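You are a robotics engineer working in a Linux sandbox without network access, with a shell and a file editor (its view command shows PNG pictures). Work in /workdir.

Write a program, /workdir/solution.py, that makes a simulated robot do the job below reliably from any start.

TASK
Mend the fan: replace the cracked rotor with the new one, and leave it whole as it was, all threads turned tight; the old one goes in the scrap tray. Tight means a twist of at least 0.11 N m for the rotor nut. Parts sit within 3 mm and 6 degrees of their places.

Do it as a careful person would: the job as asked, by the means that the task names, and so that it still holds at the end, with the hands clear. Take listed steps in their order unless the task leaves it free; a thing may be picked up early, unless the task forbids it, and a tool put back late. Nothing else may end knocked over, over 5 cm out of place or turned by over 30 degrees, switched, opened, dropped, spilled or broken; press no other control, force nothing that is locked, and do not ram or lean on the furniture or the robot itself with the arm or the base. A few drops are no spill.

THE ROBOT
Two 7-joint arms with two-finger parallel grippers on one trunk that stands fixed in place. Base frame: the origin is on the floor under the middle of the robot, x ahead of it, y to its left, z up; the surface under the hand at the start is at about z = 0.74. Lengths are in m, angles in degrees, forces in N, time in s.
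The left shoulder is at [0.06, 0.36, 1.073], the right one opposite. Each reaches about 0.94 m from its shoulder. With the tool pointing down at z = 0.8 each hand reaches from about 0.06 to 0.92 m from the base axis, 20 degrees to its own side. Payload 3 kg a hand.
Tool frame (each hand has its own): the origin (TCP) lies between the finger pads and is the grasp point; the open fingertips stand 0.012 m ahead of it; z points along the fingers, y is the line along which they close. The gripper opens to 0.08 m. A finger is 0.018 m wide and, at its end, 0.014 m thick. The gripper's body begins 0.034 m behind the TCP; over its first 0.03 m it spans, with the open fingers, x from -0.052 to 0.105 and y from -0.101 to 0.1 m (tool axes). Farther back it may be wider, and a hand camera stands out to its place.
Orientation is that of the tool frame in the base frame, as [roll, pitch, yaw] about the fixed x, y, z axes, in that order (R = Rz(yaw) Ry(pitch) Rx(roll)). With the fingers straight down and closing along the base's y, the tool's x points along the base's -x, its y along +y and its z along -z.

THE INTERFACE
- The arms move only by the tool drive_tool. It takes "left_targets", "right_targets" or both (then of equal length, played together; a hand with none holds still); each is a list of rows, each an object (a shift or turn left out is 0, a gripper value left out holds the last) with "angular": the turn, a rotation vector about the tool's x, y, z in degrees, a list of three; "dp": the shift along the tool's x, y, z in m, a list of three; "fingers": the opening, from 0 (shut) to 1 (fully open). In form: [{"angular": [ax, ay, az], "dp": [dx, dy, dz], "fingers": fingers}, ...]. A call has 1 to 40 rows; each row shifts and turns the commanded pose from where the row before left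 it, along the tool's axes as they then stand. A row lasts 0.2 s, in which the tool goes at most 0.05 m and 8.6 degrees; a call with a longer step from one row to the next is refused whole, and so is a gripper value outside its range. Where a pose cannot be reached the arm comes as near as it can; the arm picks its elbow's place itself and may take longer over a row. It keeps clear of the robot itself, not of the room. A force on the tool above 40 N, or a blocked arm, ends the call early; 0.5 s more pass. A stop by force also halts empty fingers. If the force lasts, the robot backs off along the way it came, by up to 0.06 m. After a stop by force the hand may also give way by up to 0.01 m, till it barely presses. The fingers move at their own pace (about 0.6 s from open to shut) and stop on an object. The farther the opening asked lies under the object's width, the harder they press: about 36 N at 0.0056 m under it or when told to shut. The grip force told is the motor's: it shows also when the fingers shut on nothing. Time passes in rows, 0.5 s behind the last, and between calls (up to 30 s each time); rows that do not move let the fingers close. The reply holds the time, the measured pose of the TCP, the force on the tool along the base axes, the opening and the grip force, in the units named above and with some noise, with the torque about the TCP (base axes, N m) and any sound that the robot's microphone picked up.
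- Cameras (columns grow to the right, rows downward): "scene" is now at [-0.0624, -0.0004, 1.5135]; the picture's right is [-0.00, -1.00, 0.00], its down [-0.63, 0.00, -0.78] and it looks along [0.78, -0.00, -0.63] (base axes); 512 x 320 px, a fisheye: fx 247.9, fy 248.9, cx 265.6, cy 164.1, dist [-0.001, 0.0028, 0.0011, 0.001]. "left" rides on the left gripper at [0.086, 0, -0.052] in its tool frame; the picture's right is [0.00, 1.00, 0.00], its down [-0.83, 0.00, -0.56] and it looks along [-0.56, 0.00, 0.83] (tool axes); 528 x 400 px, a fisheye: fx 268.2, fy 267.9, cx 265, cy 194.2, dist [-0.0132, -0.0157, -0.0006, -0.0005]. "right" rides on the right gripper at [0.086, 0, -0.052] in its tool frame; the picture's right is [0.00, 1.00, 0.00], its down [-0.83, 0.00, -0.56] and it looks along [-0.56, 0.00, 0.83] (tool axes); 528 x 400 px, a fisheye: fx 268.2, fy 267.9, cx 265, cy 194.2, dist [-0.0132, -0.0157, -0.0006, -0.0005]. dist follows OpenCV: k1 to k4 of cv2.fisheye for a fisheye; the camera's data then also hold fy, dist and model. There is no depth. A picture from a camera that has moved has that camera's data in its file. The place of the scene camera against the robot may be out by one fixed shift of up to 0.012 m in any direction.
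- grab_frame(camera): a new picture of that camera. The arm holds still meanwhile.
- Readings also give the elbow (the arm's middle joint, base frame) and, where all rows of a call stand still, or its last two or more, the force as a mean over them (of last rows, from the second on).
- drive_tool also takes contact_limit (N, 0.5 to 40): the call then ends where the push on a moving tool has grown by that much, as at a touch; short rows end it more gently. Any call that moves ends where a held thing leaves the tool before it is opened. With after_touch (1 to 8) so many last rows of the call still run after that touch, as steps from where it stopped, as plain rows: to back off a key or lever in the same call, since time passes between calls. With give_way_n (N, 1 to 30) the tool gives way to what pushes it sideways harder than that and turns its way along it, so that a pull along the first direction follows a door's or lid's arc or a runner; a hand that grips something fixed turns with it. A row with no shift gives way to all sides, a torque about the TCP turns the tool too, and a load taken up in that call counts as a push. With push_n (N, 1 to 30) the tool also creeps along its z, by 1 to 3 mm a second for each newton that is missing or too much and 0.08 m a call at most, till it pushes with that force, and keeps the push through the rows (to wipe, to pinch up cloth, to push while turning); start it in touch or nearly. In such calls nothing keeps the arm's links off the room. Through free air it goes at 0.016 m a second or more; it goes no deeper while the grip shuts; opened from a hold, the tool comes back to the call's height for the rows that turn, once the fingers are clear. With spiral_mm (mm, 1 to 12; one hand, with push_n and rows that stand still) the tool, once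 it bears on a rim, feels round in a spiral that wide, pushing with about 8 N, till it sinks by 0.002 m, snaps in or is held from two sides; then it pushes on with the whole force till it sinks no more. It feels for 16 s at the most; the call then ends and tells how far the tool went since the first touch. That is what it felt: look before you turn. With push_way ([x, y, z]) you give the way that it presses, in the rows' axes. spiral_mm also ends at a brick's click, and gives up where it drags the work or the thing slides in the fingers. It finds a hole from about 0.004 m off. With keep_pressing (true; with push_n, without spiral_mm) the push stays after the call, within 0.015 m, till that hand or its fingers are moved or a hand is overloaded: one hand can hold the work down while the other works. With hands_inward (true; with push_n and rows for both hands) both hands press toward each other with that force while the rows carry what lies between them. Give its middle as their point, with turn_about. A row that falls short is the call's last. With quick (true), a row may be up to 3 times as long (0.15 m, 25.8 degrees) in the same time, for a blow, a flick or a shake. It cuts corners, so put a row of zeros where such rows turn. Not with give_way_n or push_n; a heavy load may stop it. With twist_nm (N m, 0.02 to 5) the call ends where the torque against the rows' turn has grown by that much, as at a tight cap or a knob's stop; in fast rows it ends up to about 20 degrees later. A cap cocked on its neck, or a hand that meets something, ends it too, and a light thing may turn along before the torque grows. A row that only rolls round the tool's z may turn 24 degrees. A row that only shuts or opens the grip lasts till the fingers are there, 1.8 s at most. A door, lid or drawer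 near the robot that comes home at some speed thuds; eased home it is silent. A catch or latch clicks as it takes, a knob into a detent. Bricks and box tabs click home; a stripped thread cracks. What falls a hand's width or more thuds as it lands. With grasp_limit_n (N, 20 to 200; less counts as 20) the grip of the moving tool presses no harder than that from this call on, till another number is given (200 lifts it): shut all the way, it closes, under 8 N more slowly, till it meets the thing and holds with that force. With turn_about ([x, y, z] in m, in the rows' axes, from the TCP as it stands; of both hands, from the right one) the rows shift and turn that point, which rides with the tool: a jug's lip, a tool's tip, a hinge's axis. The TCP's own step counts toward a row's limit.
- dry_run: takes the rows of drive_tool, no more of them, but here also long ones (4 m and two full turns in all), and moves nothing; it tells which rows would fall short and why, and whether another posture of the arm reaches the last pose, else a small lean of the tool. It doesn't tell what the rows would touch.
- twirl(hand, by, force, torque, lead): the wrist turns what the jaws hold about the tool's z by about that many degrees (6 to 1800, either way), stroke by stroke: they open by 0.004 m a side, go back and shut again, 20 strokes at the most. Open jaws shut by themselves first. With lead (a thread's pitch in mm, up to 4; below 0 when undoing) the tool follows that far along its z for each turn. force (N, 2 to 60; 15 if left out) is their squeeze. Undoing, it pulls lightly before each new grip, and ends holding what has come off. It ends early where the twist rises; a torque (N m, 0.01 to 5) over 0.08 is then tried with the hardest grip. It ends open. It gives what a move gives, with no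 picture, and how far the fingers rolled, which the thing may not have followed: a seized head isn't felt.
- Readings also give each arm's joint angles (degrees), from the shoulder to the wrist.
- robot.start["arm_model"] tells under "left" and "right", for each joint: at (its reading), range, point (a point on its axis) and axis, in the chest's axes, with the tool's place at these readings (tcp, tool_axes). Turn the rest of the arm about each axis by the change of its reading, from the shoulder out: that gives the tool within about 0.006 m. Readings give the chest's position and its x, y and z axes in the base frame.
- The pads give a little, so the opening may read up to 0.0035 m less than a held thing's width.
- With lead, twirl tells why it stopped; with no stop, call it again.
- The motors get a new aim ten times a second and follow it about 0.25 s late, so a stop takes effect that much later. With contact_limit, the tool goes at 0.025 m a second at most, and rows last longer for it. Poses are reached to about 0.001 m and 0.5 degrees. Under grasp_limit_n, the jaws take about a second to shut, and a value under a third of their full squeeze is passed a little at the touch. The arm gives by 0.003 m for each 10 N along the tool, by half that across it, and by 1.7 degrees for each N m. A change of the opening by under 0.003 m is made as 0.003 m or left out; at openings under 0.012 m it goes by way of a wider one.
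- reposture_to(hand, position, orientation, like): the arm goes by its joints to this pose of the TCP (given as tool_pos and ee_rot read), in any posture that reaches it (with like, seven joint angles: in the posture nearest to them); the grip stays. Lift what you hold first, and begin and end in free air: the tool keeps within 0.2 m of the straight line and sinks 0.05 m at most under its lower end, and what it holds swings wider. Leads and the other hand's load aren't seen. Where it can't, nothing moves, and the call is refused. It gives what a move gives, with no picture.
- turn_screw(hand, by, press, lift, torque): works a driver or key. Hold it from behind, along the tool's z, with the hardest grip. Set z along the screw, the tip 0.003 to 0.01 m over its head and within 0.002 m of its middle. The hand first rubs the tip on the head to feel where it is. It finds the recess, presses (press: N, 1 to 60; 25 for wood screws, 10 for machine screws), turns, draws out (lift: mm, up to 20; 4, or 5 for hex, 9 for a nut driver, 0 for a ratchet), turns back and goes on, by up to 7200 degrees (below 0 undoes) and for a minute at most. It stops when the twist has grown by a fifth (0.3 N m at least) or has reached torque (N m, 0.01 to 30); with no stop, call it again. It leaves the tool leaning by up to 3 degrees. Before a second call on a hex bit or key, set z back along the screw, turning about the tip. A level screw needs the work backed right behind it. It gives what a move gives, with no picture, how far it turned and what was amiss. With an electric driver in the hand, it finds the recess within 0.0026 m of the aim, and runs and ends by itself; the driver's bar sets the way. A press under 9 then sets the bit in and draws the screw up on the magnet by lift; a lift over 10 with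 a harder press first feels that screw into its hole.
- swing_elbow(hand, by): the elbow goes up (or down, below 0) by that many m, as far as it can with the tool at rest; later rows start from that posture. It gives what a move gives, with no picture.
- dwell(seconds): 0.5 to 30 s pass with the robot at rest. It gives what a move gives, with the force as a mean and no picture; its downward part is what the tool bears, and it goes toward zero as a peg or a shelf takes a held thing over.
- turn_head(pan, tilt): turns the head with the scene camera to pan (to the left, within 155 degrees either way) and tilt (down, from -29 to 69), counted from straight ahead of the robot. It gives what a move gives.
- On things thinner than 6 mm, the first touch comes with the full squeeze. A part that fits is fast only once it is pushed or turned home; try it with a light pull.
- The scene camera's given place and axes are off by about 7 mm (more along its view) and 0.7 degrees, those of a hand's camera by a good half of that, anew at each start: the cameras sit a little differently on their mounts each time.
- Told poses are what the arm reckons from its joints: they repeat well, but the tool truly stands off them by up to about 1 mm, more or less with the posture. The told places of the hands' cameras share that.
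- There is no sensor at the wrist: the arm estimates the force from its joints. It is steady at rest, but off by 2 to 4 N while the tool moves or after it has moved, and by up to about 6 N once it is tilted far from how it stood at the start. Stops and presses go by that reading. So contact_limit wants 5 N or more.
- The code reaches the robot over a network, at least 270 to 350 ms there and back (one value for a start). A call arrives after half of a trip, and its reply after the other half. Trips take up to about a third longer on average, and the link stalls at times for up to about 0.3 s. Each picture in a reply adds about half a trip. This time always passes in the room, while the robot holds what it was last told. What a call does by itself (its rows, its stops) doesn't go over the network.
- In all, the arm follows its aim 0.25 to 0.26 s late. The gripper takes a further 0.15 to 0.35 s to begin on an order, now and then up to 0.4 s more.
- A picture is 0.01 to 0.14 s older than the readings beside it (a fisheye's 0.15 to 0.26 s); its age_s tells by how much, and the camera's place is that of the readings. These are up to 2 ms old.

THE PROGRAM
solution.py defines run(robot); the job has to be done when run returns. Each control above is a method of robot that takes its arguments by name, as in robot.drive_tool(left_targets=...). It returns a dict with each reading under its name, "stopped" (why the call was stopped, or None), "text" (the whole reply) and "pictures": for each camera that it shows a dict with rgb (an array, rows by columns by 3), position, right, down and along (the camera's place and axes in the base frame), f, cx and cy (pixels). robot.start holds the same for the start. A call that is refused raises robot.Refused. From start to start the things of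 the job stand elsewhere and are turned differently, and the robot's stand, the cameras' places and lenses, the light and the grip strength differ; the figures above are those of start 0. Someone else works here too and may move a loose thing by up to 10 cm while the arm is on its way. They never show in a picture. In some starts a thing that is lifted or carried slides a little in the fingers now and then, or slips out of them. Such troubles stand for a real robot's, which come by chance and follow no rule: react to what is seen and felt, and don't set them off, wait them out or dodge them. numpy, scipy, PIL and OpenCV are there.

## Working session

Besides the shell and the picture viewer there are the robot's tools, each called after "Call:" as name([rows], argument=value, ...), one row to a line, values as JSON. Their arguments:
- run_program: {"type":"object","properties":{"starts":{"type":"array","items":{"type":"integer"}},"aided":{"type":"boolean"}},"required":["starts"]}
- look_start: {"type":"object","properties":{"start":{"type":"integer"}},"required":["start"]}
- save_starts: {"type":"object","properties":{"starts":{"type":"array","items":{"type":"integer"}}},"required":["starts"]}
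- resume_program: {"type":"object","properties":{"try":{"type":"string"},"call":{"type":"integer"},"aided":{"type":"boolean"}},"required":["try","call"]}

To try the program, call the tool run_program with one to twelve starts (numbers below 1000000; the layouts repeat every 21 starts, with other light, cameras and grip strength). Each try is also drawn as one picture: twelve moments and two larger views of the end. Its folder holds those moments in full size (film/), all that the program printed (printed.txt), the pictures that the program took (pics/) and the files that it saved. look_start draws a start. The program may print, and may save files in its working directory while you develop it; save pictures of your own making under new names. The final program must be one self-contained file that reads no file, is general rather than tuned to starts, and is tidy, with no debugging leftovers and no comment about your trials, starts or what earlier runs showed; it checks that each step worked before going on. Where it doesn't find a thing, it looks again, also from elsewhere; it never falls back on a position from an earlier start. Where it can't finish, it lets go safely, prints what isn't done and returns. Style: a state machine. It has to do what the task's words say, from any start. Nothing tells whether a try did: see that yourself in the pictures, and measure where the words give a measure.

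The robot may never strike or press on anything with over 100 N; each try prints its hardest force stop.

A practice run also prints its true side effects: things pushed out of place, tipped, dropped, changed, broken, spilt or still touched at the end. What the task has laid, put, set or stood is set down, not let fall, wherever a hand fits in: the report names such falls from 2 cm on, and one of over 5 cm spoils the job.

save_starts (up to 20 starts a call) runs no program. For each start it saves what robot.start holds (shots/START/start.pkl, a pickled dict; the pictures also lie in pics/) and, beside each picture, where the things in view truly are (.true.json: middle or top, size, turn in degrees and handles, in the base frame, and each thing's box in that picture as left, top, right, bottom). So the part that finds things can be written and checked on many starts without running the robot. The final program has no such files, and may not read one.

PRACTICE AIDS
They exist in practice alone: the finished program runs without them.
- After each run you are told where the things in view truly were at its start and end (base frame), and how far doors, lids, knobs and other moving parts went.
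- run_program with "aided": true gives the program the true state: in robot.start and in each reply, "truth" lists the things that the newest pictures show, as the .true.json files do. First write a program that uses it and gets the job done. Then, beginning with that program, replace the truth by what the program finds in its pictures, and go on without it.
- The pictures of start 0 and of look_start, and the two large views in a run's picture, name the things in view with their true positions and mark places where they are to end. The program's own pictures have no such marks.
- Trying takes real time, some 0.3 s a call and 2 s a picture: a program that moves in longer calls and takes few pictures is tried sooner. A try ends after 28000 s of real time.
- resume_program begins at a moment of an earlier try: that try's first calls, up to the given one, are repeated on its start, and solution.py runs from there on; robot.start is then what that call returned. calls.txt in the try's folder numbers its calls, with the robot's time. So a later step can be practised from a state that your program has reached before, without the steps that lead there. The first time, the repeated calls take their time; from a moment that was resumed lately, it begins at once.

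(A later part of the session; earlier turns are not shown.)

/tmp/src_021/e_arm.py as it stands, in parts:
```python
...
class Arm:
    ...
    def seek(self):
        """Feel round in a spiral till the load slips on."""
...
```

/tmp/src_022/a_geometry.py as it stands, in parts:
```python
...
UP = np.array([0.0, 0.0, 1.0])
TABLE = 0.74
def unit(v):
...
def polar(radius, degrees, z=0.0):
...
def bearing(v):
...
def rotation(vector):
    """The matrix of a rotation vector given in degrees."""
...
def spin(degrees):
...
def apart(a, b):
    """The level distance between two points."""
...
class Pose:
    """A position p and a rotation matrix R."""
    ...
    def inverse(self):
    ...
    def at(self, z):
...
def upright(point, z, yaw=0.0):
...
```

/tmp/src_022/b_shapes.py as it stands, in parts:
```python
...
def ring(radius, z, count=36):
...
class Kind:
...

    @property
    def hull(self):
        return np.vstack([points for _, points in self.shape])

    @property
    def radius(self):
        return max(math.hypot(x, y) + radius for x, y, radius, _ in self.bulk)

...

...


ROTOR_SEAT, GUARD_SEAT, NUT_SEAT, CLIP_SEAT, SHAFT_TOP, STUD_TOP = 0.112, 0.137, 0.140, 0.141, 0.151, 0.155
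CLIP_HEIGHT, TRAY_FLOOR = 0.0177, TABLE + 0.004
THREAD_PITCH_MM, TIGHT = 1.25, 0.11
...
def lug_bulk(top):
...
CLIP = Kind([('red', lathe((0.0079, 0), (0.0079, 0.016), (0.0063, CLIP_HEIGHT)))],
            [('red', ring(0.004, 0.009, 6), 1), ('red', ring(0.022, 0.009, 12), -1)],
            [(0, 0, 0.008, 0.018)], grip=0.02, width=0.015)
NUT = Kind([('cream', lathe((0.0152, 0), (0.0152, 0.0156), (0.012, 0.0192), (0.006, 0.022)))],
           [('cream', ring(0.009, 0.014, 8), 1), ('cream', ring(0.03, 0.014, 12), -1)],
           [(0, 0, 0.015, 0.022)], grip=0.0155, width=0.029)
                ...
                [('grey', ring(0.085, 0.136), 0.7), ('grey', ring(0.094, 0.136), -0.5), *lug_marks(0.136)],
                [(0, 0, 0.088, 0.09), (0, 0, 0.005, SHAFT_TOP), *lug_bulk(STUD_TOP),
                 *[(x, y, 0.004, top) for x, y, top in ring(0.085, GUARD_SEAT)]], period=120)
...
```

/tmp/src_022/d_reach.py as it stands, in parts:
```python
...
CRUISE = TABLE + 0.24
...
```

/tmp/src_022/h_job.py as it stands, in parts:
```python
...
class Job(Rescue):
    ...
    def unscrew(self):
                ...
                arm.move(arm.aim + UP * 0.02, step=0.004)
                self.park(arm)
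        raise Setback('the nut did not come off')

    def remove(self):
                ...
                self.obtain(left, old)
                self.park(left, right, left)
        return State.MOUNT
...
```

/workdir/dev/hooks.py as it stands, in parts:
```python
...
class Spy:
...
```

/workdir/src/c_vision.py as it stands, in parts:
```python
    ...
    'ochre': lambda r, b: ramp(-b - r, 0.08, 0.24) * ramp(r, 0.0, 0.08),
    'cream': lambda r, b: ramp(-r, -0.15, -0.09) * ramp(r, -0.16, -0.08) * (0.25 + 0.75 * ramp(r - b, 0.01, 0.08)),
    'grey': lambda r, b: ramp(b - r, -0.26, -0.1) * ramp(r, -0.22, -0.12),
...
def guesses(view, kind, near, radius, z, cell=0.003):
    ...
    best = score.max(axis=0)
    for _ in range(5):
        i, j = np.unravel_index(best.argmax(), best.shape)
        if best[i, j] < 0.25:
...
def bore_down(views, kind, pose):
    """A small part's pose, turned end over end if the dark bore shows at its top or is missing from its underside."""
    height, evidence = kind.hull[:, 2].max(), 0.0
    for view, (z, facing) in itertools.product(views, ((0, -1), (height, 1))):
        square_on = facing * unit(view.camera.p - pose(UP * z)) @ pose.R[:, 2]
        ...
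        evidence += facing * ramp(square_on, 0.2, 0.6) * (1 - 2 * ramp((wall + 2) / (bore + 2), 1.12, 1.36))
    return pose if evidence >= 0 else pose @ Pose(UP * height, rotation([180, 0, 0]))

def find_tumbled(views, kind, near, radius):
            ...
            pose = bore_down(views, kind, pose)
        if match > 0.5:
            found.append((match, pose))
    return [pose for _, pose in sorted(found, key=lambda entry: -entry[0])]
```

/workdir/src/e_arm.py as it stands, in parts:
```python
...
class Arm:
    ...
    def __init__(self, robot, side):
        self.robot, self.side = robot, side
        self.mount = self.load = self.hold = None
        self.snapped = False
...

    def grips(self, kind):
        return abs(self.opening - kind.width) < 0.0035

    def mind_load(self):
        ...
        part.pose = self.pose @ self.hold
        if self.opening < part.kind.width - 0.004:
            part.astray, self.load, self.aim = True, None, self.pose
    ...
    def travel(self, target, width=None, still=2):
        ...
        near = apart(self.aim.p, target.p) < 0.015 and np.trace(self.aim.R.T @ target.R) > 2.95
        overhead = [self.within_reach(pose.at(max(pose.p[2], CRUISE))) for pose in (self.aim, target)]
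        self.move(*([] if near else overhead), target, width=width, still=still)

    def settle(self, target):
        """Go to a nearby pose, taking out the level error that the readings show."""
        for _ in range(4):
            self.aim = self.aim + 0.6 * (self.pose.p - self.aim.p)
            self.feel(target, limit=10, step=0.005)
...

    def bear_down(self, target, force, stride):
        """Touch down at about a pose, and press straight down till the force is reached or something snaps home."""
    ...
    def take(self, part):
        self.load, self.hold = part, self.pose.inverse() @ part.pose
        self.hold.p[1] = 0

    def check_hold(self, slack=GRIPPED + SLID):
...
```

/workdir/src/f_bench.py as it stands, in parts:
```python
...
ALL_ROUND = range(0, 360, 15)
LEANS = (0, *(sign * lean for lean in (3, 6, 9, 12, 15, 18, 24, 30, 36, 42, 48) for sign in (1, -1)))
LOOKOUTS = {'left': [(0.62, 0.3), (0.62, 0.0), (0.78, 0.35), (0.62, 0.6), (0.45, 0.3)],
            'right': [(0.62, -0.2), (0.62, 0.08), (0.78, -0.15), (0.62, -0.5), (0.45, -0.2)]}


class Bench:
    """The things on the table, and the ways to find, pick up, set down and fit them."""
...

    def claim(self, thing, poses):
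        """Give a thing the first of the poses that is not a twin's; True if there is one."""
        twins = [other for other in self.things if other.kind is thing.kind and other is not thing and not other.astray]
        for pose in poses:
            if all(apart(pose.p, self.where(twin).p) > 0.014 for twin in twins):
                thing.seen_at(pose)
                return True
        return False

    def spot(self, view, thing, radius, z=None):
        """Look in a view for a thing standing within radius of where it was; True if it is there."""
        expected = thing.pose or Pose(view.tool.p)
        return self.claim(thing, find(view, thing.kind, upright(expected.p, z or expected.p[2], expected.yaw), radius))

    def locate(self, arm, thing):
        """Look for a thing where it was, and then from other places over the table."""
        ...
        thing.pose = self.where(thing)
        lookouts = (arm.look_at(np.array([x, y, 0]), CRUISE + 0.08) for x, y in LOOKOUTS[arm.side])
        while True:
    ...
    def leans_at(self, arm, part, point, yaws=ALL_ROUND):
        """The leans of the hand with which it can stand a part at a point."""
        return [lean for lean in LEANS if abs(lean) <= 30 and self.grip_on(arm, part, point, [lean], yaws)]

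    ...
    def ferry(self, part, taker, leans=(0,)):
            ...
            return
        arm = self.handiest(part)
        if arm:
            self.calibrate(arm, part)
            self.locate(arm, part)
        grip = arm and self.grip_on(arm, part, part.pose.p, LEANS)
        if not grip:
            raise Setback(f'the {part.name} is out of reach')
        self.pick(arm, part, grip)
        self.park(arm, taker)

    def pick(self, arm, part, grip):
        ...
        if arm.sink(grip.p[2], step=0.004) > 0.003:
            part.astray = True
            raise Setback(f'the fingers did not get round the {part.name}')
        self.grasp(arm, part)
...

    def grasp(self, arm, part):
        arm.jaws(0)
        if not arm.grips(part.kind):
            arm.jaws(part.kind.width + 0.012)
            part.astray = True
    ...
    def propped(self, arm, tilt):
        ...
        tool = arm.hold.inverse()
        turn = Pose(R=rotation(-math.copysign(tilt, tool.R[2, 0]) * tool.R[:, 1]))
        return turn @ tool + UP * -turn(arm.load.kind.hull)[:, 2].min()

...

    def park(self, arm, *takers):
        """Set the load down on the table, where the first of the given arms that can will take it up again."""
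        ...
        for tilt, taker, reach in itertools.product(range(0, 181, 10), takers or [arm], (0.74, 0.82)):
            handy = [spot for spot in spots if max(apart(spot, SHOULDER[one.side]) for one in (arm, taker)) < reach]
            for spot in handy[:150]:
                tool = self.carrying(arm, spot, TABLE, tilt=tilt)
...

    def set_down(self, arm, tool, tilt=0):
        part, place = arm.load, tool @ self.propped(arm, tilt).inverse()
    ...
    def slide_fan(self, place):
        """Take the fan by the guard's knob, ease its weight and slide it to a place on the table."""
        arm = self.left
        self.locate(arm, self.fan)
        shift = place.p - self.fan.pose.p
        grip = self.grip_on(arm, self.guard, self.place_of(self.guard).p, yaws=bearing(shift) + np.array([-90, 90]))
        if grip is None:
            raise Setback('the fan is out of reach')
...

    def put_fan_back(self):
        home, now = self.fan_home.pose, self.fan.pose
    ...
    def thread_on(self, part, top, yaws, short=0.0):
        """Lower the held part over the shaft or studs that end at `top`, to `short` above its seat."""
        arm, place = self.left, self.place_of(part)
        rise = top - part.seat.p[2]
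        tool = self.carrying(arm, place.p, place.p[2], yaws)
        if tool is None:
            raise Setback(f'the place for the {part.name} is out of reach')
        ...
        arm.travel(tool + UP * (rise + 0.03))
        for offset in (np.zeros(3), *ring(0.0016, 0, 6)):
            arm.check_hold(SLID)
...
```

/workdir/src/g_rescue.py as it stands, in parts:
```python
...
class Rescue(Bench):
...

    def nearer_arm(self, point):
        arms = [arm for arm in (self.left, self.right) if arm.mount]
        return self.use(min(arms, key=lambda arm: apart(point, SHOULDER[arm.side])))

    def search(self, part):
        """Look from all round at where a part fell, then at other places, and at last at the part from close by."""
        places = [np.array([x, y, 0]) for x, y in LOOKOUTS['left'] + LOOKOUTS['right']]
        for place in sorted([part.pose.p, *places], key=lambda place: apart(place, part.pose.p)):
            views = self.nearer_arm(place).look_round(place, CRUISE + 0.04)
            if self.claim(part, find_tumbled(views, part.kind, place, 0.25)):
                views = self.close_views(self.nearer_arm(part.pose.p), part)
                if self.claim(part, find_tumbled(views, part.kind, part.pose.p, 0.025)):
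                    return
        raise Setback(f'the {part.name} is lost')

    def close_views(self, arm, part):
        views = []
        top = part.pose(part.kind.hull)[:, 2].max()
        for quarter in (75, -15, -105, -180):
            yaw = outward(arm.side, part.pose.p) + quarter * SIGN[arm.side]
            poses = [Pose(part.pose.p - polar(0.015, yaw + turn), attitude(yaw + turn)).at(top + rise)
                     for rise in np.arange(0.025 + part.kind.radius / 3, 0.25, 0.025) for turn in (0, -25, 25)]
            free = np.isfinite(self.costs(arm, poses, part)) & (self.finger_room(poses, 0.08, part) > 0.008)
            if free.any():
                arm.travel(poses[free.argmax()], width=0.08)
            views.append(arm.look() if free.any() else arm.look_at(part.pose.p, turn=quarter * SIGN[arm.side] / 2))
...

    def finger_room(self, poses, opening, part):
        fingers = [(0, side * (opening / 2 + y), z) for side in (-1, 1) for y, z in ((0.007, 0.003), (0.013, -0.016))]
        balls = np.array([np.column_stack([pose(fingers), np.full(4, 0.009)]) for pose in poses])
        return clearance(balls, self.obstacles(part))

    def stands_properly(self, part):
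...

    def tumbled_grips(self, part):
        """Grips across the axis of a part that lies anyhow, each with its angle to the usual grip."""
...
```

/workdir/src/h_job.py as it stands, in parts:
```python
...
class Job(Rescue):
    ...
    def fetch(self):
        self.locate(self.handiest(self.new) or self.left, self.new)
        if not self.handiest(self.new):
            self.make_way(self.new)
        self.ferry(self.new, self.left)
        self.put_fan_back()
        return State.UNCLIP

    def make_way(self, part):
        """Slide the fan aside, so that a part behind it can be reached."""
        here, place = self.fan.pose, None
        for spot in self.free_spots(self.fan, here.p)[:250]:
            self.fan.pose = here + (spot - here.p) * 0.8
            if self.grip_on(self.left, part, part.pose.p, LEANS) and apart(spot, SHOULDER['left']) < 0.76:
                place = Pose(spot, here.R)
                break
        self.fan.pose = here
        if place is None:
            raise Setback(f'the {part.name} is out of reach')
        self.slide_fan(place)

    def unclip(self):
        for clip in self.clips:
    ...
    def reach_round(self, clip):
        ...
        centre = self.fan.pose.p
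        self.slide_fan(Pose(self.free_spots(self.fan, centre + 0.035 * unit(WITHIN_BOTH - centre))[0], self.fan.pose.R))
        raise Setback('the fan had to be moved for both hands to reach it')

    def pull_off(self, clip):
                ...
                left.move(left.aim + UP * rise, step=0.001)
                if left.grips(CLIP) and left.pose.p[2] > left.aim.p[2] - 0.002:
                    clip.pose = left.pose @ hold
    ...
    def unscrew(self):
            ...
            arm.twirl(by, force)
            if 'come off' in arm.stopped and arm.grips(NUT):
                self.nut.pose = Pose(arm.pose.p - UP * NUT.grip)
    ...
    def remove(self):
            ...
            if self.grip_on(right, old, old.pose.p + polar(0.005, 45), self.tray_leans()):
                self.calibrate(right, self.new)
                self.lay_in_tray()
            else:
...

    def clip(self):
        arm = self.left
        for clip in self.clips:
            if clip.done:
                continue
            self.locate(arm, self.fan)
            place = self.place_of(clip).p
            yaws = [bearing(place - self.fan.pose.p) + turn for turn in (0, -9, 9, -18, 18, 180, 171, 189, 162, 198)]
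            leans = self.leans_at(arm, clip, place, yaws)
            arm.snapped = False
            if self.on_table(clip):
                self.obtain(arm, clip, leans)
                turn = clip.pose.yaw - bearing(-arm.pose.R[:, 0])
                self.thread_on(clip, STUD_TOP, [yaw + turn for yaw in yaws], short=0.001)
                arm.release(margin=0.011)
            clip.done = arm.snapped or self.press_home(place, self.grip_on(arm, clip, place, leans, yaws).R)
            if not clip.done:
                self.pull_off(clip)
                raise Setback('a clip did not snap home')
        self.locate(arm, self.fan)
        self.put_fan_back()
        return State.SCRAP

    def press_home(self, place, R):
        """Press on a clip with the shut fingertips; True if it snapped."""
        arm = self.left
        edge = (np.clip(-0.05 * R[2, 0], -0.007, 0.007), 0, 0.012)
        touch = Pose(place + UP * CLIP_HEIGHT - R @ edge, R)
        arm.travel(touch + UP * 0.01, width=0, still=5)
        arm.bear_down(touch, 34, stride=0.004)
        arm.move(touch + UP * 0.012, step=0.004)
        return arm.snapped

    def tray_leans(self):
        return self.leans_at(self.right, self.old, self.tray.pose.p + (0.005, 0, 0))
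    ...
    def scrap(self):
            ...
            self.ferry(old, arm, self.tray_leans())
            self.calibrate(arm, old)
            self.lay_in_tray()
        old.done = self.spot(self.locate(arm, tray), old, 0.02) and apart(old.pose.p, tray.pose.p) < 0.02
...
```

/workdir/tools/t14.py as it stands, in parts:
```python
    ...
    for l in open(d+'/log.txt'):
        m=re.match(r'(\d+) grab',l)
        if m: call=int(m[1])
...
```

```bash
cd /workdir && python3 - <<'E'
exec(open('tools/ed.py').read())
edit('src/b_shapes.py')
rep("""    @property
    def radius(self):""","""    @property
    def height(self):
        return self.hull[:, 2].max()

    @property
    def radius(self):""")

edit('src/c_vision.py')
rep("(0.25 + 0.75 * ramp(r - b, 0.01, 0.08))","(0.2 + 0.8 * ramp(r - b, 0.01, 0.08))")
rep("""    height, evidence = kind.hull[:, 2].max(), 0.0
    for view, (z, facing) in itertools.product(views, ((0, -1), (height, 1))):""","""    evidence = 0.0
    for view, (z, facing) in itertools.product(views, ((0, -1), (kind.height, 1))):""")
rep("pose @ Pose(UP * height, rotation","pose @ Pose(UP * kind.height, rotation")
rep("""        if match > 0.5:
            found.append((match, pose))""","""        if match > 0.45:
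            found.append((match, pose))""")

edit('src/e_arm.py')
rep("self.mount = self.load = self.hold = None","self.mount = self.load = self.hold = self.held_width = None")
rep("""    def grips(self, kind):
        return abs(self.opening - kind.width) < 0.0035""","""    def grips(self, width):
        return abs(self.opening - width) < 0.0035""")
rep("if self.opening < part.kind.width - 0.004:","if self.opening < self.held_width - 0.004:")
rep("""        overhead = [self.within_reach(pose.at(max(pose.p[2], CRUISE))) for pose in (self.aim, target)]
        self.move(*([] if near else overhead), target, width=width, still=still)
""","""        height = CRUISE + 0.15 * (1 + max(self.aim.R[2, 2], target.R[2, 2]))
        overhead = [self.within_reach(pose.at(max(pose.p[2], height))) for pose in (self.aim, target)]
        self.move(*([] if near else overhead), target, width=width, still=still)
        if still and np.linalg.norm(self.pose.p - target.p) > 0.0035:
            self.aim = self.pose
""")
rep("""    def bear_down(self""","""    def seek(self):
        \"\"\"Feel round in a spiral till the load slips on.\"\"\"
        self.play([{}] * 10, push_n=8, spiral_mm=3)
        self.aim = self.pose
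        self.mind_load()

    def bear_down(self""")
rep("""        self.load, self.hold = part, self.pose.inverse() @ part.pose
        self.hold.p[1] = 0
""","""        self.load, self.hold, self.held_width = part, self.pose.inverse() @ part.pose, self.opening
        self.hold.p[1] -= self.hold(UP * part.kind.height / 2)[1]
""")

edit('src/f_bench.py')
between("LOOKOUTS = {","class Bench","""# Places to look from for a missing thing, counted from the fan.
LOOKOUTS = {'left': [(-0.1, 0.15), (-0.1, -0.12), (0.0, 0.25), (-0.1, 0.42)],
            'right': [(-0.1, -0.35), (-0.12, -0.1), (0.02, -0.32), (-0.1, -0.52)]}


""")
rep("""    def locate(self, arm, thing):""","""    def lookouts(self, *arms):
        centre = self.fan.pose.p if self.fan.pose else WITHIN_BOTH + (0.12, 0, 0)
        return [centre + (x, y, 0) for arm in arms for x, y in LOOKOUTS[arm.side]]

    def locate(self, arm, thing):""")
rep("(arm.look_at(np.array([x, y, 0]), CRUISE + 0.08) for x, y in LOOKOUTS[arm.side])","(arm.look_at(place, CRUISE + 0.08) for place in self.lookouts(arm))")
rep("""        arm = self.handiest(part)
        if arm:
            self.calibrate(arm, part)
            self.locate(arm, part)
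        grip = arm and self.grip_on(arm, part, part.pose.p, LEANS)
""","""        if not self.handiest(part):
            self.make_way(part)
        arm = self.handiest(part) or self.left
        self.calibrate(arm, part)
        self.locate(arm, part)
        grip = self.grip_on(arm, part, part.pose.p, LEANS)
""")
rep("""    def grasp(self, arm, part):
        arm.jaws(0)
        if not arm.grips(part.kind):
            arm.jaws(part.kind.width + 0.012)""","""    def grasp(self, arm, part, width=None):
        width = width or part.kind.width
        arm.jaws(0)
        if not arm.grips(width):
            arm.jaws(width + 0.012)""")
rep("""        turn = Pose(R=rotation(-math.copysign(tilt, tool.R[2, 0]) * tool.R[:, 1]))
""","""        turn = Pose(R=rotation(tilt * unit(np.cross(UP, tool.R @ (0.01, 0, 1)))))
""")
rep("""            handy = [spot for spot in spots if max(apart(spot, SHOULDER[one.side]) for one in (arm, taker)) < reach]
            for spot in handy[:150]:""","""            if abs(self.propped(arm, tilt).R[2, 1]) > 0.2:
                continue
            handy = [spot for spot in spots if max(apart(spot, SHOULDER[one.side]) for one in (arm, taker)) < reach]
            for spot in handy[:150]:""")
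rep("""    def put_fan_back(self):""","""    def make_way(self, part):
        \"\"\"Slide the shut fan aside, so that a part behind it or under it can be reached.\"\"\"
        here = self.fan.pose
        for spot in [] if self.on_table(self.guard) else self.free_spots(self.fan, here.p)[:250]:
            self.fan.pose = here + (spot - here.p) * 0.8
            grip = self.grip_on(self.left, part, part.pose.at(TABLE).p, LEANS)
            self.fan.pose = here
            if grip and apart(spot, SHOULDER['left']) < 0.76:
                return self.slide_fan(Pose(spot, here.R))
        raise Setback(f'the {part.name} is out of reach')

    def put_fan_back(self):""")
between("        for offset in (np.zeros(3), *ring(0.0016, 0, 6)):","        part.astray = True\n        raise Setback(f'the {part.name} did not come to its seat')","""        shallow = rise - short < 0.005
        for offset in (np.zeros(3), *ring(0.0016, 0, 6 if shallow else 0)):
            arm.check_hold(SLID)
            tool = place @ arm.hold.inverse() + offset
            home = tool.p[2] + short
            arm.settle(tool + UP * (rise + 0.003))
            if arm.sink(home, beyond=0.012) > 0.0035 and not shallow:
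                arm.seek()
            if -0.007 < arm.pose.p[2] - home < (0.0018 if shallow else 0.0035):
                return
            arm.move(arm.aim.at(tool.p[2] + rise + 0.03), step=0.005, still=2)
""")
rep("""to `short` above its seat.\"\"\"
""","""to `short` above its seat.

        A deep fit is found by feeling round; a shallow one by trying again a little to each side.
        \"\"\"
""")

edit('src/g_rescue.py')
between("    def search(self","    def close_views",'''    def search(self, part):
        """Look from all round at where a part fell, then at other places, and at last at the part from close by."""
        places = [part.pose.p, *self.lookouts(self.left, self.right)]
        for place in sorted(places, key=lambda place: apart(place, places[0])):
            views = self.nearer_arm(place).look_round(place, CRUISE + 0.04)
            if self.spot_tumbled(views, part, place, 0.25):
                views = self.close_views(self.nearer_arm(part.pose.p), part)
                if self.spot_tumbled(views, part, part.pose.p, 0.025):
                    return
        part.pose = Pose(places[0])
        raise Setback(f'the {part.name} is lost')

    def spot_tumbled(self, views, part, near, radius):
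        """Look in the views for a part that rests, any way up, on the table or on something on it."""
        def rests(pose):
            points = pose(part.kind.hull)
            return clearance(np.column_stack([points, np.zeros(len(points))]), self.obstacles(part)) < 0.018

        return self.claim(part, filter(rests, find_tumbled(views, part.kind, near, radius)))

''')
between("    def tumbled_grips(self",None,'''    @staticmethod
    def tumbled_grips(kind, pose):
        """Grips on a part that lies anyhow: the tool's pose, the width held, and how far it is from the usual grip."""
        frame = spin(bearing(pose.R[:, 2])) @ rotation([0, pose.tilt, 0])
        across = [(frame @ attitude(yaw, lean), kind.width, abs(lean)) for yaw in ALL_ROUND for lean in range(-180, 180, 6)]
        if kind.small:
            endwise = [(attitude(bearing(pose.R[:, 2]) + turn, lean), kind.height - 0.001, 200)
                       for turn in (-90, 90) for lean in LEANS if abs(pose.tilt - 90) < 20]
            floor = max(TABLE, pose(kind.hull)[:, 2].min())
            return [(Pose(pose(UP * 0.0095), R).at(floor + lift + tip_depth(R)), width, skew + 2000 * lift)
                    for R, width, skew in across + endwise if R[2, 2] < -0.6 and abs(R[2, 1]) < 0.1
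                    for lift in (0.002, kind.radius / 2)]
        grips = [(Pose(pose(UP * (kind.grip - 0.012 + tip_depth(frame.T @ R))), R), width, skew)
                 for R, width, skew in across if R[2, 2] < -0.6 and skew < 40]
        if kind is GUARD:
            by_lug = [(pose @ Pose(stud * 1.04 + UP * 0.002, attitude(bearing(stud), -skew, roll)), LUG_WIDTH, 100 + skew)
                      for stud in STUDS for skew in range(0, 181, 6) for roll in (0, 180)]
            return grips + [grip for grip in by_lug if grip[0].R[2, 2] < -0.4]
        return grips + [(Pose(pose(UP * (0.004 - tip_depth(frame.T @ R))), R), width, skew)
                        for R, width, skew in across if R[2, 2] < -0.6 and skew >= 150]

    def stand_up(self, part):
        """Pick a part up as it lies, and set it on the table as nearly upright as the hand allows."""
        grips, widths, skews = zip(*self.tumbled_grips(part.kind, part.pose), (part.pose, 0, np.inf))
        room = self.finger_room(grips, np.add(widths, 0.012), part)
        cramped = np.where(room > -0.003, -3000 * np.minimum(room, 0.004), np.inf)
        costs = {arm: 0.3 * self.costs(arm, grips, part) + skews + cramped for arm in (self.left, self.right) if arm.mount}
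        arm = min(costs, key=lambda arm: costs[arm].min() + 60 * apart(part.pose.p, SHOULDER[arm.side]))
        if not np.isfinite(costs[arm].min()):
            return self.uncover(part)
        grip, width = grips[costs[arm].argmin()], widths[costs[arm].argmin()]
        self.use(arm).travel(grip + 0.035 * unit(UP - grip.R[2, 1] * grip.R[:, 1]), width=width + 0.012)
        arm.feel(grip)
        self.grasp(arm, part, width)
        arm.take(part)
        if arm.feel(arm.aim + UP * 0.05, limit=9, step=0.004):
            arm.release()
            raise Setback(f'the {part.name} is caught')
        arm.check_hold()
        self.park(arm, self.right if part is self.old else self.left, arm)

    def uncover(self, part):
        """Take away what keeps the fingers from a part: the rotor if it lies in the fan, or else the fan."""
        rotor = self.new if self.on_table(self.old) else self.old
        if self.on_table(part):
            self.make_way(part)
        elif part is self.nut and not self.on_table(rotor):
            self.obtain(self.left, rotor)
            self.park(self.left)
        else:
            raise Setback(f'the fingers cannot get at the {part.name}')


''')
rep("""    def finger_room(self, poses, opening, part):
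        fingers = [(0, side * (opening / 2 + y), z) for side in (-1, 1) for y, z in ((0.007, 0.003), (0.013, -0.016))]
        balls = np.array([np.column_stack([pose(fingers), np.full(4, 0.009)]) for pose in poses])
        return clearance(balls, self.obstacles(part))
""","""    def finger_room(self, poses, openings, part):
        balls = [[(*pose((0, side * (opening / 2 + y), z)), 0.009)
                  for side in (-1, 1) for y, z in ((0.007, 0.003), (0.013, -0.016))] for pose, opening in zip(poses, openings)]
        return clearance(np.array(balls), self.obstacles(part))
""")
rep("self.finger_room(poses, 0.08, part) > 0.008","self.finger_room(poses, [0.08] * len(poses), part) > 0.012")
rep("for _ in range(4):\n                if part.astray:","for _ in range(5):\n                if part.astray:")
edit('src/b_shapes.py')
rep("CLIP_HEIGHT, TRAY_FLOOR = 0.0177, TABLE + 0.004","CLIP_HEIGHT, LUG_WIDTH, TRAY_FLOOR = 0.0177, 0.023, TABLE + 0.004")

edit('src/h_job.py')
between("        if not self.handiest(self.new):","    def unclip(self","""        self.ferry(self.new, self.left)
        self.put_fan_back()
        self.calibrate(self.right, self.new)
        return State.UNCLIP

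""")
s=s.replace("grips(CLIP)","grips(CLIP.width)").replace("grips(NUT)","grips(NUT.width)"); save()
rep("""        self.slide_fan(Pose(self.free_spots(self.fan, centre + 0.035 * unit(WITHIN_BOTH - centre))[0], self.fan.pose.R))
""","""        for spot in self.free_spots(self.fan, centre + 0.035 * unit(WITHIN_BOTH - centre))[:1]:
            self.slide_fan(Pose(spot, self.fan.pose.R))
""")
rep("""                self.calibrate(right, self.new)
""","")
rep("""            self.calibrate(arm, old)
""","")
rep("""        arm = self.left
        if self.on_table(self.nut):
            self.locate(arm, self.fan)""","""        arm = self.left
        if self.on_table(self.new):
            return State.MOUNT
        if self.on_table(self.nut):
            self.locate(arm, self.fan)""")
between("    def clip(self):","    def press_home",'''    def clip(self):
        for clip in self.clips:
            if not clip.done:
                self.push_on(clip)
        self.locate(self.left, self.fan)
        self.put_fan_back()
        return State.SCRAP

    def push_on(self, clip):
        """Set a clip on its stud and press it home."""
        arm = self.left
        self.locate(arm, self.fan)
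        place = self.place_of(clip).p
        yaws = [bearing(place - self.fan.pose.p) + turn for turn in (0, -9, 9, -18, 18, 180, 171, 189, 162, 198)]
        leans = self.leans_at(arm, clip, place, yaws)
        if not leans:
            self.put_fan_back()
            raise Setback('a stud is out of reach')
        R = self.grip_on(arm, clip, place, leans, yaws).R
        arm.snapped = False
        if self.on_table(clip):
            self.obtain(arm, clip, leans)
            turn = clip.pose.yaw - bearing(-arm.pose.R[:, 0])
            self.thread_on(clip, STUD_TOP, [yaw + turn for yaw in yaws], short=0.001)
            arm.release(margin=0.011)
        self.locate(arm, clip)
        if self.on_table(clip):
            raise Setback('a clip is not on its stud')
        clip.done = arm.snapped or self.press_home(clip.pose.p, R)
        if not clip.done:
            self.pull_off(clip)
            raise Setback('a clip did not snap home')

''')
E
tools/build.sh && cat tools/fake.py | head -70; cat tools/t12.py | head -30; cat tools/mkdrop.py | head -12
```

```text
1575 solution.py
# flow/planning smoke test with perfect senses: fake.py start...
import sys,json,pickle,time,traceback; sys.path.insert(0,'/workdir')
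import solution as S
from solution import *
class R:
    class Refused(Exception): pass
    def __init__(s,n):
        s.start=pickle.load(open(f'/workdir/shots/{n}/start.pkl','rb')); s.n=0; s.rows=0
        s.P={k:Pose(s.start[k+'_tool_pos'],Rotation.from_euler('xyz',s.start[k+'_ee_rot'],degrees=True).as_matrix()) for k in SIGN}; s.o={k:0.08 for k in SIGN}
    def rep(s):
        d={'text':'snap'}
        for k,P in s.P.items():
            d.update({k+'_tool_pos':P.p,k+'_ee_rot':Rotation.from_matrix(P.R).as_euler('xyz',degrees=True),k+'_force':[0,0,0],k+'_moment':[0,0,.5*any(f.name=='move' for f in traceback.extract_stack()[-5:])],k+'_opening':s.o[k],k+'_grasp_force':0,k+'_joint angles':[0]*6+[float(Posture(k,P.p,P.R).roll)]})
        return d
    def drive_tool(s,**kw):
        s.n+=1
        for k in SIGN:
            bad=0
            for r in kw.get(k+'_targets',[]):
                s.rows+=1
                assert np.linalg.norm(r.get('dp',0))<=0.05 and np.linalg.norm(r.get('angular',0))<=8.6,r
                s.P[k]=s.P[k]@Pose(r.get('dp',[0,0,0]),rotation(r.get('angular',[0,0,0])))
                if 'fingers' in r: assert 0<=r['fingers']<=1; s.o[k]=r['fingers']*0.08
                p=Posture(k,s.P[k].p,s.P[k].R)
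                if not p.reachable(): bad=(s.P[k].p.round(3),*[round(float(x),3) for x in (p.span,p.bend,p.twist,p.roll)])
            if bad and (s.__dict__.setdefault('m',[]).append(0) or len(s.m)<4): print('   unreachable',k,bad,[f.name for f in traceback.extract_stack()[-7:-2]])
        return s.rep()
    def dry_run(s,**k): return {'text':''}
    def dwell(s,**k): return s.rep()
    def twirl(s,by,**k):
        s.o['left']=0.029 if by<0 else 0.037
        return {**s.rep(),'stopped':'come off' if by<0 else 'twist'}
def spot(s,view,t,r,z=None):
    if t.pose is None: t.pose=upright(TRUE[t.name],TABLE)
    return True
def grasp(s,arm,part): arm.robot.o[arm.side]=arm.opening=part.kind.width
def sink(s,z,beyond=0,limit=6,step=0): s.move(s.aim.at(z)); return 0
_sd=Bench.set_down
def sd(s,arm,tool,tilt=0):
    p=arm.load; _sd(s,arm,tool,tilt); print('  ',arm.side[0],p.name,(p.pose.p-s.fan_home.pose.p)[:2].round(2),tilt or '',end=';')
Bench.spot=spot; Bench.grasp=grasp; Arm.sink=sink; Bench.set_down=sd
Arm.look=lambda s:None; Bench.note_bare_table=lambda s,v:None; Arm.check_hold=lambda a,v=0:a.mind_load()
Arm.bear_down=lambda s,t,f,stride:s.move(t)
S.fit=lambda v,sh,p,sl,m=None,reaches=0:(p,1,m)
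def make(n):
    global TRUE
    T={t['name']:t['centre'] for c in ('scene','right','left') for t in json.load(open(f'/workdir/shots/{n}/pics/000_{c}.true.json'))['things'] if 'centre' in t}
    f=np.array(T['little desk fan'])+(0.011,0,0) if 'little desk fan' in T else np.array(T['scrap tray'])-(0.095,-0.4,0); TRUE={'fan':f,'scrap tray':f+(0.095,-0.4,0),'new rotor':T['new rotor']}
    r=R(n); j=Job(r); d=j.cells-TRUE['fan']
    j.bare=(d[...,0]>-0.21)&(d[...,0]<0.3)&(d[...,1]<0.57)&(d[...,1]>-0.65)
    return r,j
if __name__=='__main__':
  for n in sys.argv[1:]:
    r,j=make(n); t=time.time(); print(n,TRUE['fan'][:2].round(2),TRUE['new rotor']); j.run(); print('   calls',r.n,'rows',r.rows,'cpu %.0f'%(time.time()-t))
exec(open('/workdir/tools/vt.py').read())
name,kind=sys.argv[1],eval(sys.argv[2]); ok=n=0
for d in sorted(sum((glob.glob('/workdir/runs/%s_start*'%r) for r in sys.argv[3:]),[])):
    seen=set()
    for l in open(d+'/log.txt'):
        m=re.match(r'(\d+) (\S+) (\S+) ?(\S*)',l)
        if m:
            if m[2]=='grab_frame': call=int(m[1])
            else: last=m[4]
        m=re.match(r' +spot %s True \[(.*?)\]'%name,l)
        if m and 'look_at' in last and call not in seen:
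            seen.add(call); p=np.array(m[1].split(),float); s=d.split('/')[-1].replace('_start','/')+':%d'%call
            try: v=RV(s)
            except IndexError: continue
            ps=find(v,kind,Pose(p+(0.04,0.03,0)),0.2); n+=1
            good=[apart(q.p,p)<0.004 for q in ps]
            if any(good) and (all(good) or kind is CLIP and len(ps)<=4): ok+=1
            else: print('  ',s,p,[q.p.round(3).tolist() for q in ps])
print(name,ok,n)
# mkdrop.py start:name:in|out:dist:zmin ... -> dev/drop.py
import sys,pickle
T={}
for a in sys.argv[1:]:
    n,name,way,d,z=a.split(':'); s=pickle.load(open(f'/workdir/shots/{n}/start.pkl','rb'))
    T[tuple(s['left_tool_pos'])+tuple(s['right_tool_pos'])]=(name,way,float(d),float(z))
open('/workdir/dev/drop.py','w').write('DROPS = %r\n'%T+'''
_init, _move = Job.__init__, Arm.move
def __init__(s, robot):
    global JOB, DROP
    _init(s, robot); JOB = s
    DROP = DROPS[min(DROPS, key=lambda k: np.linalg.norm(np.array(k) - [*robot.start['left_tool_pos'], *robot.start['right_tool_pos']]))]
```

```bash
cd /workdir; sed -i 's/def grasp(s,arm,part): arm.robot.o\[arm.side\]=arm.opening=part.kind.width/def grasp(s,arm,part,w=None): arm.robot.o[arm.side]=arm.opening=w or part.kind.width/' tools/fake.py; cat > tools/t16.py <<'E'
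# planning of stand_up for typical falls
import sys; sys.argv=sys.argv[:1]+sys.argv[1:]; sys.path.insert(0,'/workdir/tools')
from fake import *
import fake
np.set_printoptions(suppress=True,precision=3)
def upto(n,state):
    r,j=make(n); st=State.SURVEY
    while st is not state: st=getattr(j,st.name.lower())()
    print(); return r,j
_g=Bench.grasp
def g(s,arm,part,w=None):
    if w: print('\n   grip',arm.side,part.name,w,arm.pose.p,'z',arm.pose.R[:,2],'x',arm.pose.R[:,0],end=' ')
    _g(s,arm,part,w)
Bench.grasp=g
for n in sys.argv[1:]:
    r,j=upto(n,State.OPEN); j.fan.kind=OPEN_FAN; f=j.fan.pose.p
    for off,yaw in (((-0.06,0.3),20),((0.1,0.25),70),((-0.1,0.45),50)):
        j.guard.pose=Pose([f[0]+off[0],f[1]+off[1],0.787],spin(yaw)@rotation([180,0,0])); j.guard.astray=True; t=time.time()
        try: j.stand_up(j.guard)
        except Setback as e: print(e)
        print('cpu %.0f'%(time.time()-t)); r.m=[]
    for a in (100,180,-60):
        R=spin(a+90)@rotation([0,90,0]); P=Pose(f+polar(0.057,a,0.116)-R[:,2]*0.0095,R); j.old.pose=j.place_of(j.old); j.old.astray=False
        for k in range(2):
            j.nut.pose=P; j.nut.astray=True; t=time.time()
            try: j.stand_up(j.nut)
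            except Setback as e: print(e)
        print('cpu %.0f'%(time.time()-t)); r.m=[]
E
(python3 tools/fake.py 0 4 6 11 2>&1 | cut -c1-400 | head -20) & python3 tools/t16.py 0 1 > /tmp/o 2>&1; wait; cut -c1-250 /tmp/o | grep -v '^$' | head -50
```

```text
0 [0.71 0.15] [0.751, -0.03, 0.754]
   r new rotor [-0.11 -0.22] ;   l clip [-0.03  0.24] ;   l clip [-0.09  0.24] ;   l clip [-0.03  0.3 ] ;   l guard [-0.05  0.44] ;   l nut [-0.09  0.3 ] ;   r cracked rotor [ 0.1 -0.4] ;The fan is mended and the cracked rotor is in the tray.
   calls 187 rows 1430 cpu 15
4 [0.71 0.25] [0.896, 0.136, 0.754]
   l new rotor [-0.09 -0.18] ;   l clip [-0.05  0.26] ;   l clip [-0.03  0.2 ] ;   l clip [0.01 0.26] ;   l guard [-0.05  0.44] ;   l nut [-0.11  0.26] ;   l cracked rotor [-0.11 -0.34] ;   r cracked rotor [ 0.09 -0.4 ] ;The fan is mended and the cracked rotor is in the tray.
   calls 209 rows 1561 cpu 13
6 [0.76 0.1 ] [0.695, -0.092, 0.754]
   l clip [-0.04  0.25] ;   l clip [0.02 0.25] ;   l clip [-0.04  0.19] ;   l guard [-0.04  0.43] ;   l nut [-0.1   0.25] ;   r cracked rotor [ 0.09 -0.4 ] ;The fan is mended and the cracked rotor is in the tray.
   calls 178 rows 1535 cpu 13
11 [0.76 0.15] [0.804, -0.042, 0.754]
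   r new rotor [-0.12 -0.22] ;   l clip [-0.04  0.24] ;   l clip [-0.04  0.3 ] ;   l clip [0.02 0.24] ;   l guard [-0.04  0.44] ;   l nut [-0.1   0.24] ;   r cracked rotor [ 0.1 -0.4] ;The fan is mended and the cracked rotor is in the tray.
   calls 187 rows 1464 cpu 12
   r new rotor [-0.11 -0.22] ;   l clip [-0.03  0.24] ;   l clip [-0.09  0.24] ;   l clip [-0.03  0.3 ] ;
   grip left guard 0.023 [0.668 0.551 0.785] z [-0.159 -0.9   -0.407] x [-0.071 -0.401  0.914]    l guard [-0.05  0.44] 40;cpu 1
   grip left guard 0.023 [0.744 0.479 0.785] z [ 0.587 -0.7   -0.407] x [ 0.261 -0.312  0.914]    l guard [-0.05  0.44] 40;cpu 1
   grip left guard 0.023 [0.575 0.697 0.785] z [ 0.312 -0.858 -0.407] x [ 0.139 -0.382  0.914]    l guard [-0.05  0.44] 40;cpu 1
   l cracked rotor [0.07 0.2 ] ;the fingers cannot get at the nut
cpu 0
   l cracked rotor [0.07 0.2 ] ;
   grip left nut 0.020999999999999998 [0.653 0.15  0.857] z [-0.309 -0.    -0.951] x [ 0.951  0.    -0.309]    l nut [-0.09  0.3 ] 80;cpu 0
   l cracked rotor [0.07 0.2 ] ;
   grip left nut 0.020999999999999998 [0.738 0.101 0.857] z [ 0.155 -0.268 -0.951] x [-0.476  0.824 -0.309]    l nut [-0.09  0.3 ] 80;cpu 0
   r new rotor [-0.12 -0.19] ;   l clip [-0.04  0.25] ;   l clip [0.02 0.25] ;   l clip [-0.04  0.19] ;
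   grip left guard 0.023 [0.718 0.501 0.785] z [-0.15  -0.853 -0.5  ] x [-0.087 -0.492  0.866]    l guard [-0.04  0.43] 40;cpu 1
   grip left guard 0.023 [0.794 0.429 0.785] z [ 0.587 -0.7   -0.407] x [ 0.261 -0.312  0.914]    l guard [-0.04  0.43] 40;cpu 1
   grip left guard 0.023 [0.625 0.647 0.785] z [ 0.312 -0.858 -0.407] x [ 0.139 -0.382  0.914]    l guard [-0.04  0.43] 40;cpu 1
there is no room for the cracked rotor
there is no room for the cracked rotor
cpu 0
there is no room for the cracked rotor
there is no room for the cracked rotor
cpu 0
there is no room for the cracked rotor
there is no room for the cracked rotor
cpu 0
```

```bash
cd /workdir && python3 - <<'E'
exec(open('tools/ed.py').read())
edit('src/f_bench.py')
between("    def park(self, arm, *takers):","    def set_down",'''    def park(self, arm):
        """Set the load down on the table, if possible where the arm that needs it next can take it up again."""
        part = arm.load
        takers = (self.right, self.left) if part is self.old else (self.left, self.right)
        if part in (self.old, self.new):
            offset = (-0.12, -0.22, 0)
        else:
            offset = (-0.04, 0.46 if part is self.guard else 0.25, 0)
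        spots = self.free_spots(part, self.fan.pose.p + offset)
        tilts = [tilt for tilt in range(0, 181, 10) if abs(self.propped(arm, tilt).R[2, 1]) < 0.15]
        for tilt, taker, reach in itertools.product(tilts, takers, (0.74, 0.82)):
            handy = [spot for spot in spots if max(apart(spot, SHOULDER[one.side]) for one in (arm, taker)) < reach]
            for spot in handy[:150]:
                tool = self.carrying(arm, spot, TABLE, tilt=tilt)
                if tool and self.grip_on(taker, part, spot + polar(0.01, outward(taker.side, spot))):
                    return self.set_down(arm, tool, tilt)
        raise Setback(f'there is no room for the {part.name}')

''')
rep("self.park(arm, taker)","self.park(arm)")
edit('src/h_job.py')
rep("self.park(left, right, left)","self.park(left)")
edit('src/g_rescue.py')
rep("        self.park(arm, self.right if part is self.old else self.left, arm)","        self.park(arm)")
rep("""            self.obtain(self.left, rotor)
            self.park(self.left)
""","""            by_right = rotor is self.old and self.grip_on(self.right, rotor, self.where(rotor).p, MILD_LEANS)
            arm = self.right if by_right else self.left
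            self.obtain(arm, rotor, MILD_LEANS)
            self.park(arm)
""")
rep("for lift in (0.002, kind.radius / 2)]","for lift in np.linspace(0.002, kind.radius - 0.002, 3)]")
rep("self.costs(arm, grips, part) + skews + cramped for arm in (self.left, self.right) if arm.mount}","self.costs(arm, grips, part, barely=True) + skews + cramped for arm in self.sighted_arms()}")
rep("""    def nearer_arm(self, point):
        arms = [arm for arm in (self.left, self.right) if arm.mount]
        return self.use(min(arms, key=""","""    def sighted_arms(self):
        return [arm for arm in (self.left, self.right) if arm.mount]

    def nearer_arm(self, point):
        return self.use(min(self.sighted_arms(), key=""")
edit('src/f_bench.py')
rep("""for sign in (1, -1)))
""","""for sign in (1, -1)))
MILD_LEANS = [lean for lean in LEANS if abs(lean) <= 30]
""")
rep("for lean in LEANS if abs(lean) <= 30 and self.grip_on","for lean in MILD_LEANS if self.grip_on")
edit('src/b_shapes.py')
rep("*lug_bulk(STUD_TOP),","*lug_bulk(0.152),")
E
tools/build.sh; python3 tools/t16.py 5 > /tmp/o2 2>&1 & python3 tools/t16.py 0 1 > /tmp/o 2>&1; wait; cat /tmp/o /tmp/o2 | cut -c1-250  | grep -v '^$' | grep -v 'grip left guard' | head -50
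```

```text
1580 solution.py
   r new rotor [-0.11 -0.22] ;   l clip [-0.03  0.24] ;   l clip [-0.09  0.24] ;   l clip [-0.03  0.3 ] ;
   r cracked rotor [-0.11 -0.38] ;
   grip left nut 0.020999999999999998 [0.7   0.206 0.866] z [-0. -0. -1.] x [-0.174  0.985 -0.   ]    l nut [-0.09  0.3 ] 90;cpu 0
   r cracked rotor [-0.11 -0.38] ;
   grip left nut 0.020999999999999998 [0.653 0.15  0.855] z [-0. -0. -1.] x [-1. -0.  0.]    l nut [-0.09  0.3 ] 90;cpu 0
   r cracked rotor [-0.11 -0.38] ;
   grip left nut 0.020999999999999998 [0.739 0.101 0.856] z [ 0.078 -0.135 -0.988] x [-0.494  0.855 -0.156]    l nut [-0.09  0.3 ] 90;cpu 0
   r new rotor [-0.12 -0.19] ;   l clip [-0.04  0.25] ;   l clip [0.02 0.25] ;   l clip [-0.04  0.19] ;
   r cracked rotor [-0.12 -0.35] ;
   grip left nut 0.020999999999999998 [0.75  0.156 0.866] z [ 0.  0. -1.] x [-0.174  0.985  0.   ]    l nut [-0.1   0.25] 90;cpu 0
   r cracked rotor [-0.12 -0.35] ;
   grip left nut 0.020999999999999998 [0.703 0.1   0.855] z [ 0.  0. -1.] x [-1. -0. -0.]    l nut [-0.1   0.25] 90;cpu 0
   r cracked rotor [-0.12 -0.35] ;
   grip left nut 0.020999999999999998 [0.788 0.051 0.856] z [ 0.078 -0.135 -0.988] x [-0.494  0.855 -0.156]    l nut [-0.1   0.25] 90;cpu 0
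   l clip [-0.03  0.25] ;   l clip [-0.09  0.25] ;   l clip [-0.05  0.19] ;
   r cracked rotor [-0.11 -0.33] ;
   grip left nut 0.020999999999999998 [0.7   0.256 0.866] z [-0. -0. -1.] x [-0.174  0.985 -0.   ]    l nut [0.03 0.25] 90;cpu 0
   r cracked rotor [-0.11 -0.33] ;
   grip left nut 0.020999999999999998 [0.653 0.2   0.855] z [-0. -0. -1.] x [-1. -0.  0.]    l nut [0.03 0.25] 90;cpu 0
   r cracked rotor [-0.11 -0.33] ;
   grip left nut 0.020999999999999998 [0.738 0.151 0.856] z [ 0.078 -0.135 -0.988] x [-0.494  0.855 -0.156]    l nut [0.03 0.25] 90;cpu 0
```

```bash
cd /workdir && cat > tools/t17.py <<'E'
# are seated clips found from above?
exec(open('/workdir/tools/vt.py').read())
ok=n=0; E=[]
for d in sorted(glob.glob('/workdir/runs/021_start*')):
    k=0
    for l in open(d+'/log.txt'):
        m=re.match(r'(\d+) grab',l)
        if m: call=int(m[1])
        if 'STATE UNCLIP' in l: k=1
        m=re.match(r' +spot fan True \[(.*?)\] yaw (\S+)',l)
        if m and k:
            f=upright(np.array(m[1].split(),float),TABLE,float(m[2])); s=d.split('/')[-1].replace('_start','/')+':%d'%call; v=RV(s)
            for st in STUDS:
                p=f(st+UP*CLIP_SEAT); ps=find(v,CLIP,Pose(p+(0.002,0.001,0)),0.02); n+=1
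                if ps and apart(ps[0].p,p)<0.003: ok+=1; E.append(apart(ps[0].p,p))
                else: print(s,p,[q.p for q in ps],fit([v],CLIP.shape,Pose(p),STANDING)[1])
            break
print(ok,n,np.percentile(E,[50,90,100]))
E
python3 tools/t17.py & python3 tools/t12.py nut NUT 021 022 > /tmp/o; wait; cut -c1-200 /tmp/o
```

```text
36 36 [0.0007 0.0012 0.0016]
   021/103:173 [0.6005 0.3896 0.74  ] [[0.6, 0.39, 0.74], [0.711, 0.612, 0.74]]
   021/104:251 [0.659  0.5097 0.74  ] [[0.659, 0.51, 0.74], [0.707, 0.655, 0.74], [0.642, 0.695, 0.74], [0.672, 0.712, 0.74]]
   021/105:218 [0.6601 0.4697 0.74  ] [[0.66, 0.47, 0.74], [0.636, 0.673, 0.74]]
   021/106:188 [0.7795 0.3503 0.74  ] [[0.779, 0.35, 0.74], [0.773, 0.512, 0.74]]
   021/108:183 [0.658  0.4098 0.74  ] [[0.658, 0.41, 0.74], [0.71, 0.567, 0.74], [0.7, 0.594, 0.74], [0.668, 0.611, 0.74]]
   021/108:225 [0.6571 0.4155 0.74  ] [[0.657, 0.415, 0.74], [0.711, 0.561, 0.74], [0.668, 0.612, 0.74]]
   021/108:261 [0.6547 0.4118 0.74  ] [[0.655, 0.412, 0.74], [0.705, 0.59, 0.74], [0.669, 0.612, 0.74]]
   021/108:335 [0.6524 0.4093 0.74  ] [[0.652, 0.409, 0.74], [0.669, 0.611, 0.74]]
   021/108:409 [0.6523 0.4117 0.74  ] [[0.652, 0.412, 0.74], [0.711, 0.561, 0.74], [0.668, 0.612, 0.74]]
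   021/108:447 [0.6532 0.4091 0.74  ] [[0.653, 0.409, 0.74], [0.702, 0.55, 0.74], [0.668, 0.612, 0.74]]
nut 10 20
```

```bash
cd /workdir && python3 - <<'E'
exec(open('tools/ed.py').read())
edit('src/f_bench.py')
between("    def claim(self","    def spot(self",'''    def claim(self, thing, poses):
        """Give a thing the first of the poses that is not a look-alike's; True if there is one."""
        twins = [other for other in self.things if other.kind is thing.kind and other is not thing and not other.astray]
        taken = [(self.where(twin).p, 0.014) for twin in twins]
        if thing is self.nut:
            taken.append((self.guard.pose.p, 0.1))
        for pose in poses:
            if all(apart(pose.p, point) > radius for point, radius in taken):
                thing.seen_at(pose)
                return True
        return False

''')
E
rm -rf /tmp/src_024; cp -r src /tmp/src_024; python3 tools/mkdrop.py 0:guard:out:0.04:0.9 9:guard:out:0.10:0.9 10:guard:in:0.1:0.9 1:nut:out:0.04:0.9 5:nut:in:0.05:0.9 3:nut:out:0.0:0.935 2:clip:out:0:0.93 12:clip:in:0.1:0.9 6:cr:out:0.1:0.9 7:new:in:0.03:0.9 8:guard:out:0:0.96 11:nut:in:0.1:0.9 && EXTRA=dev/drop.py tools/build.sh dev
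```

```text
1679 solution.py
```

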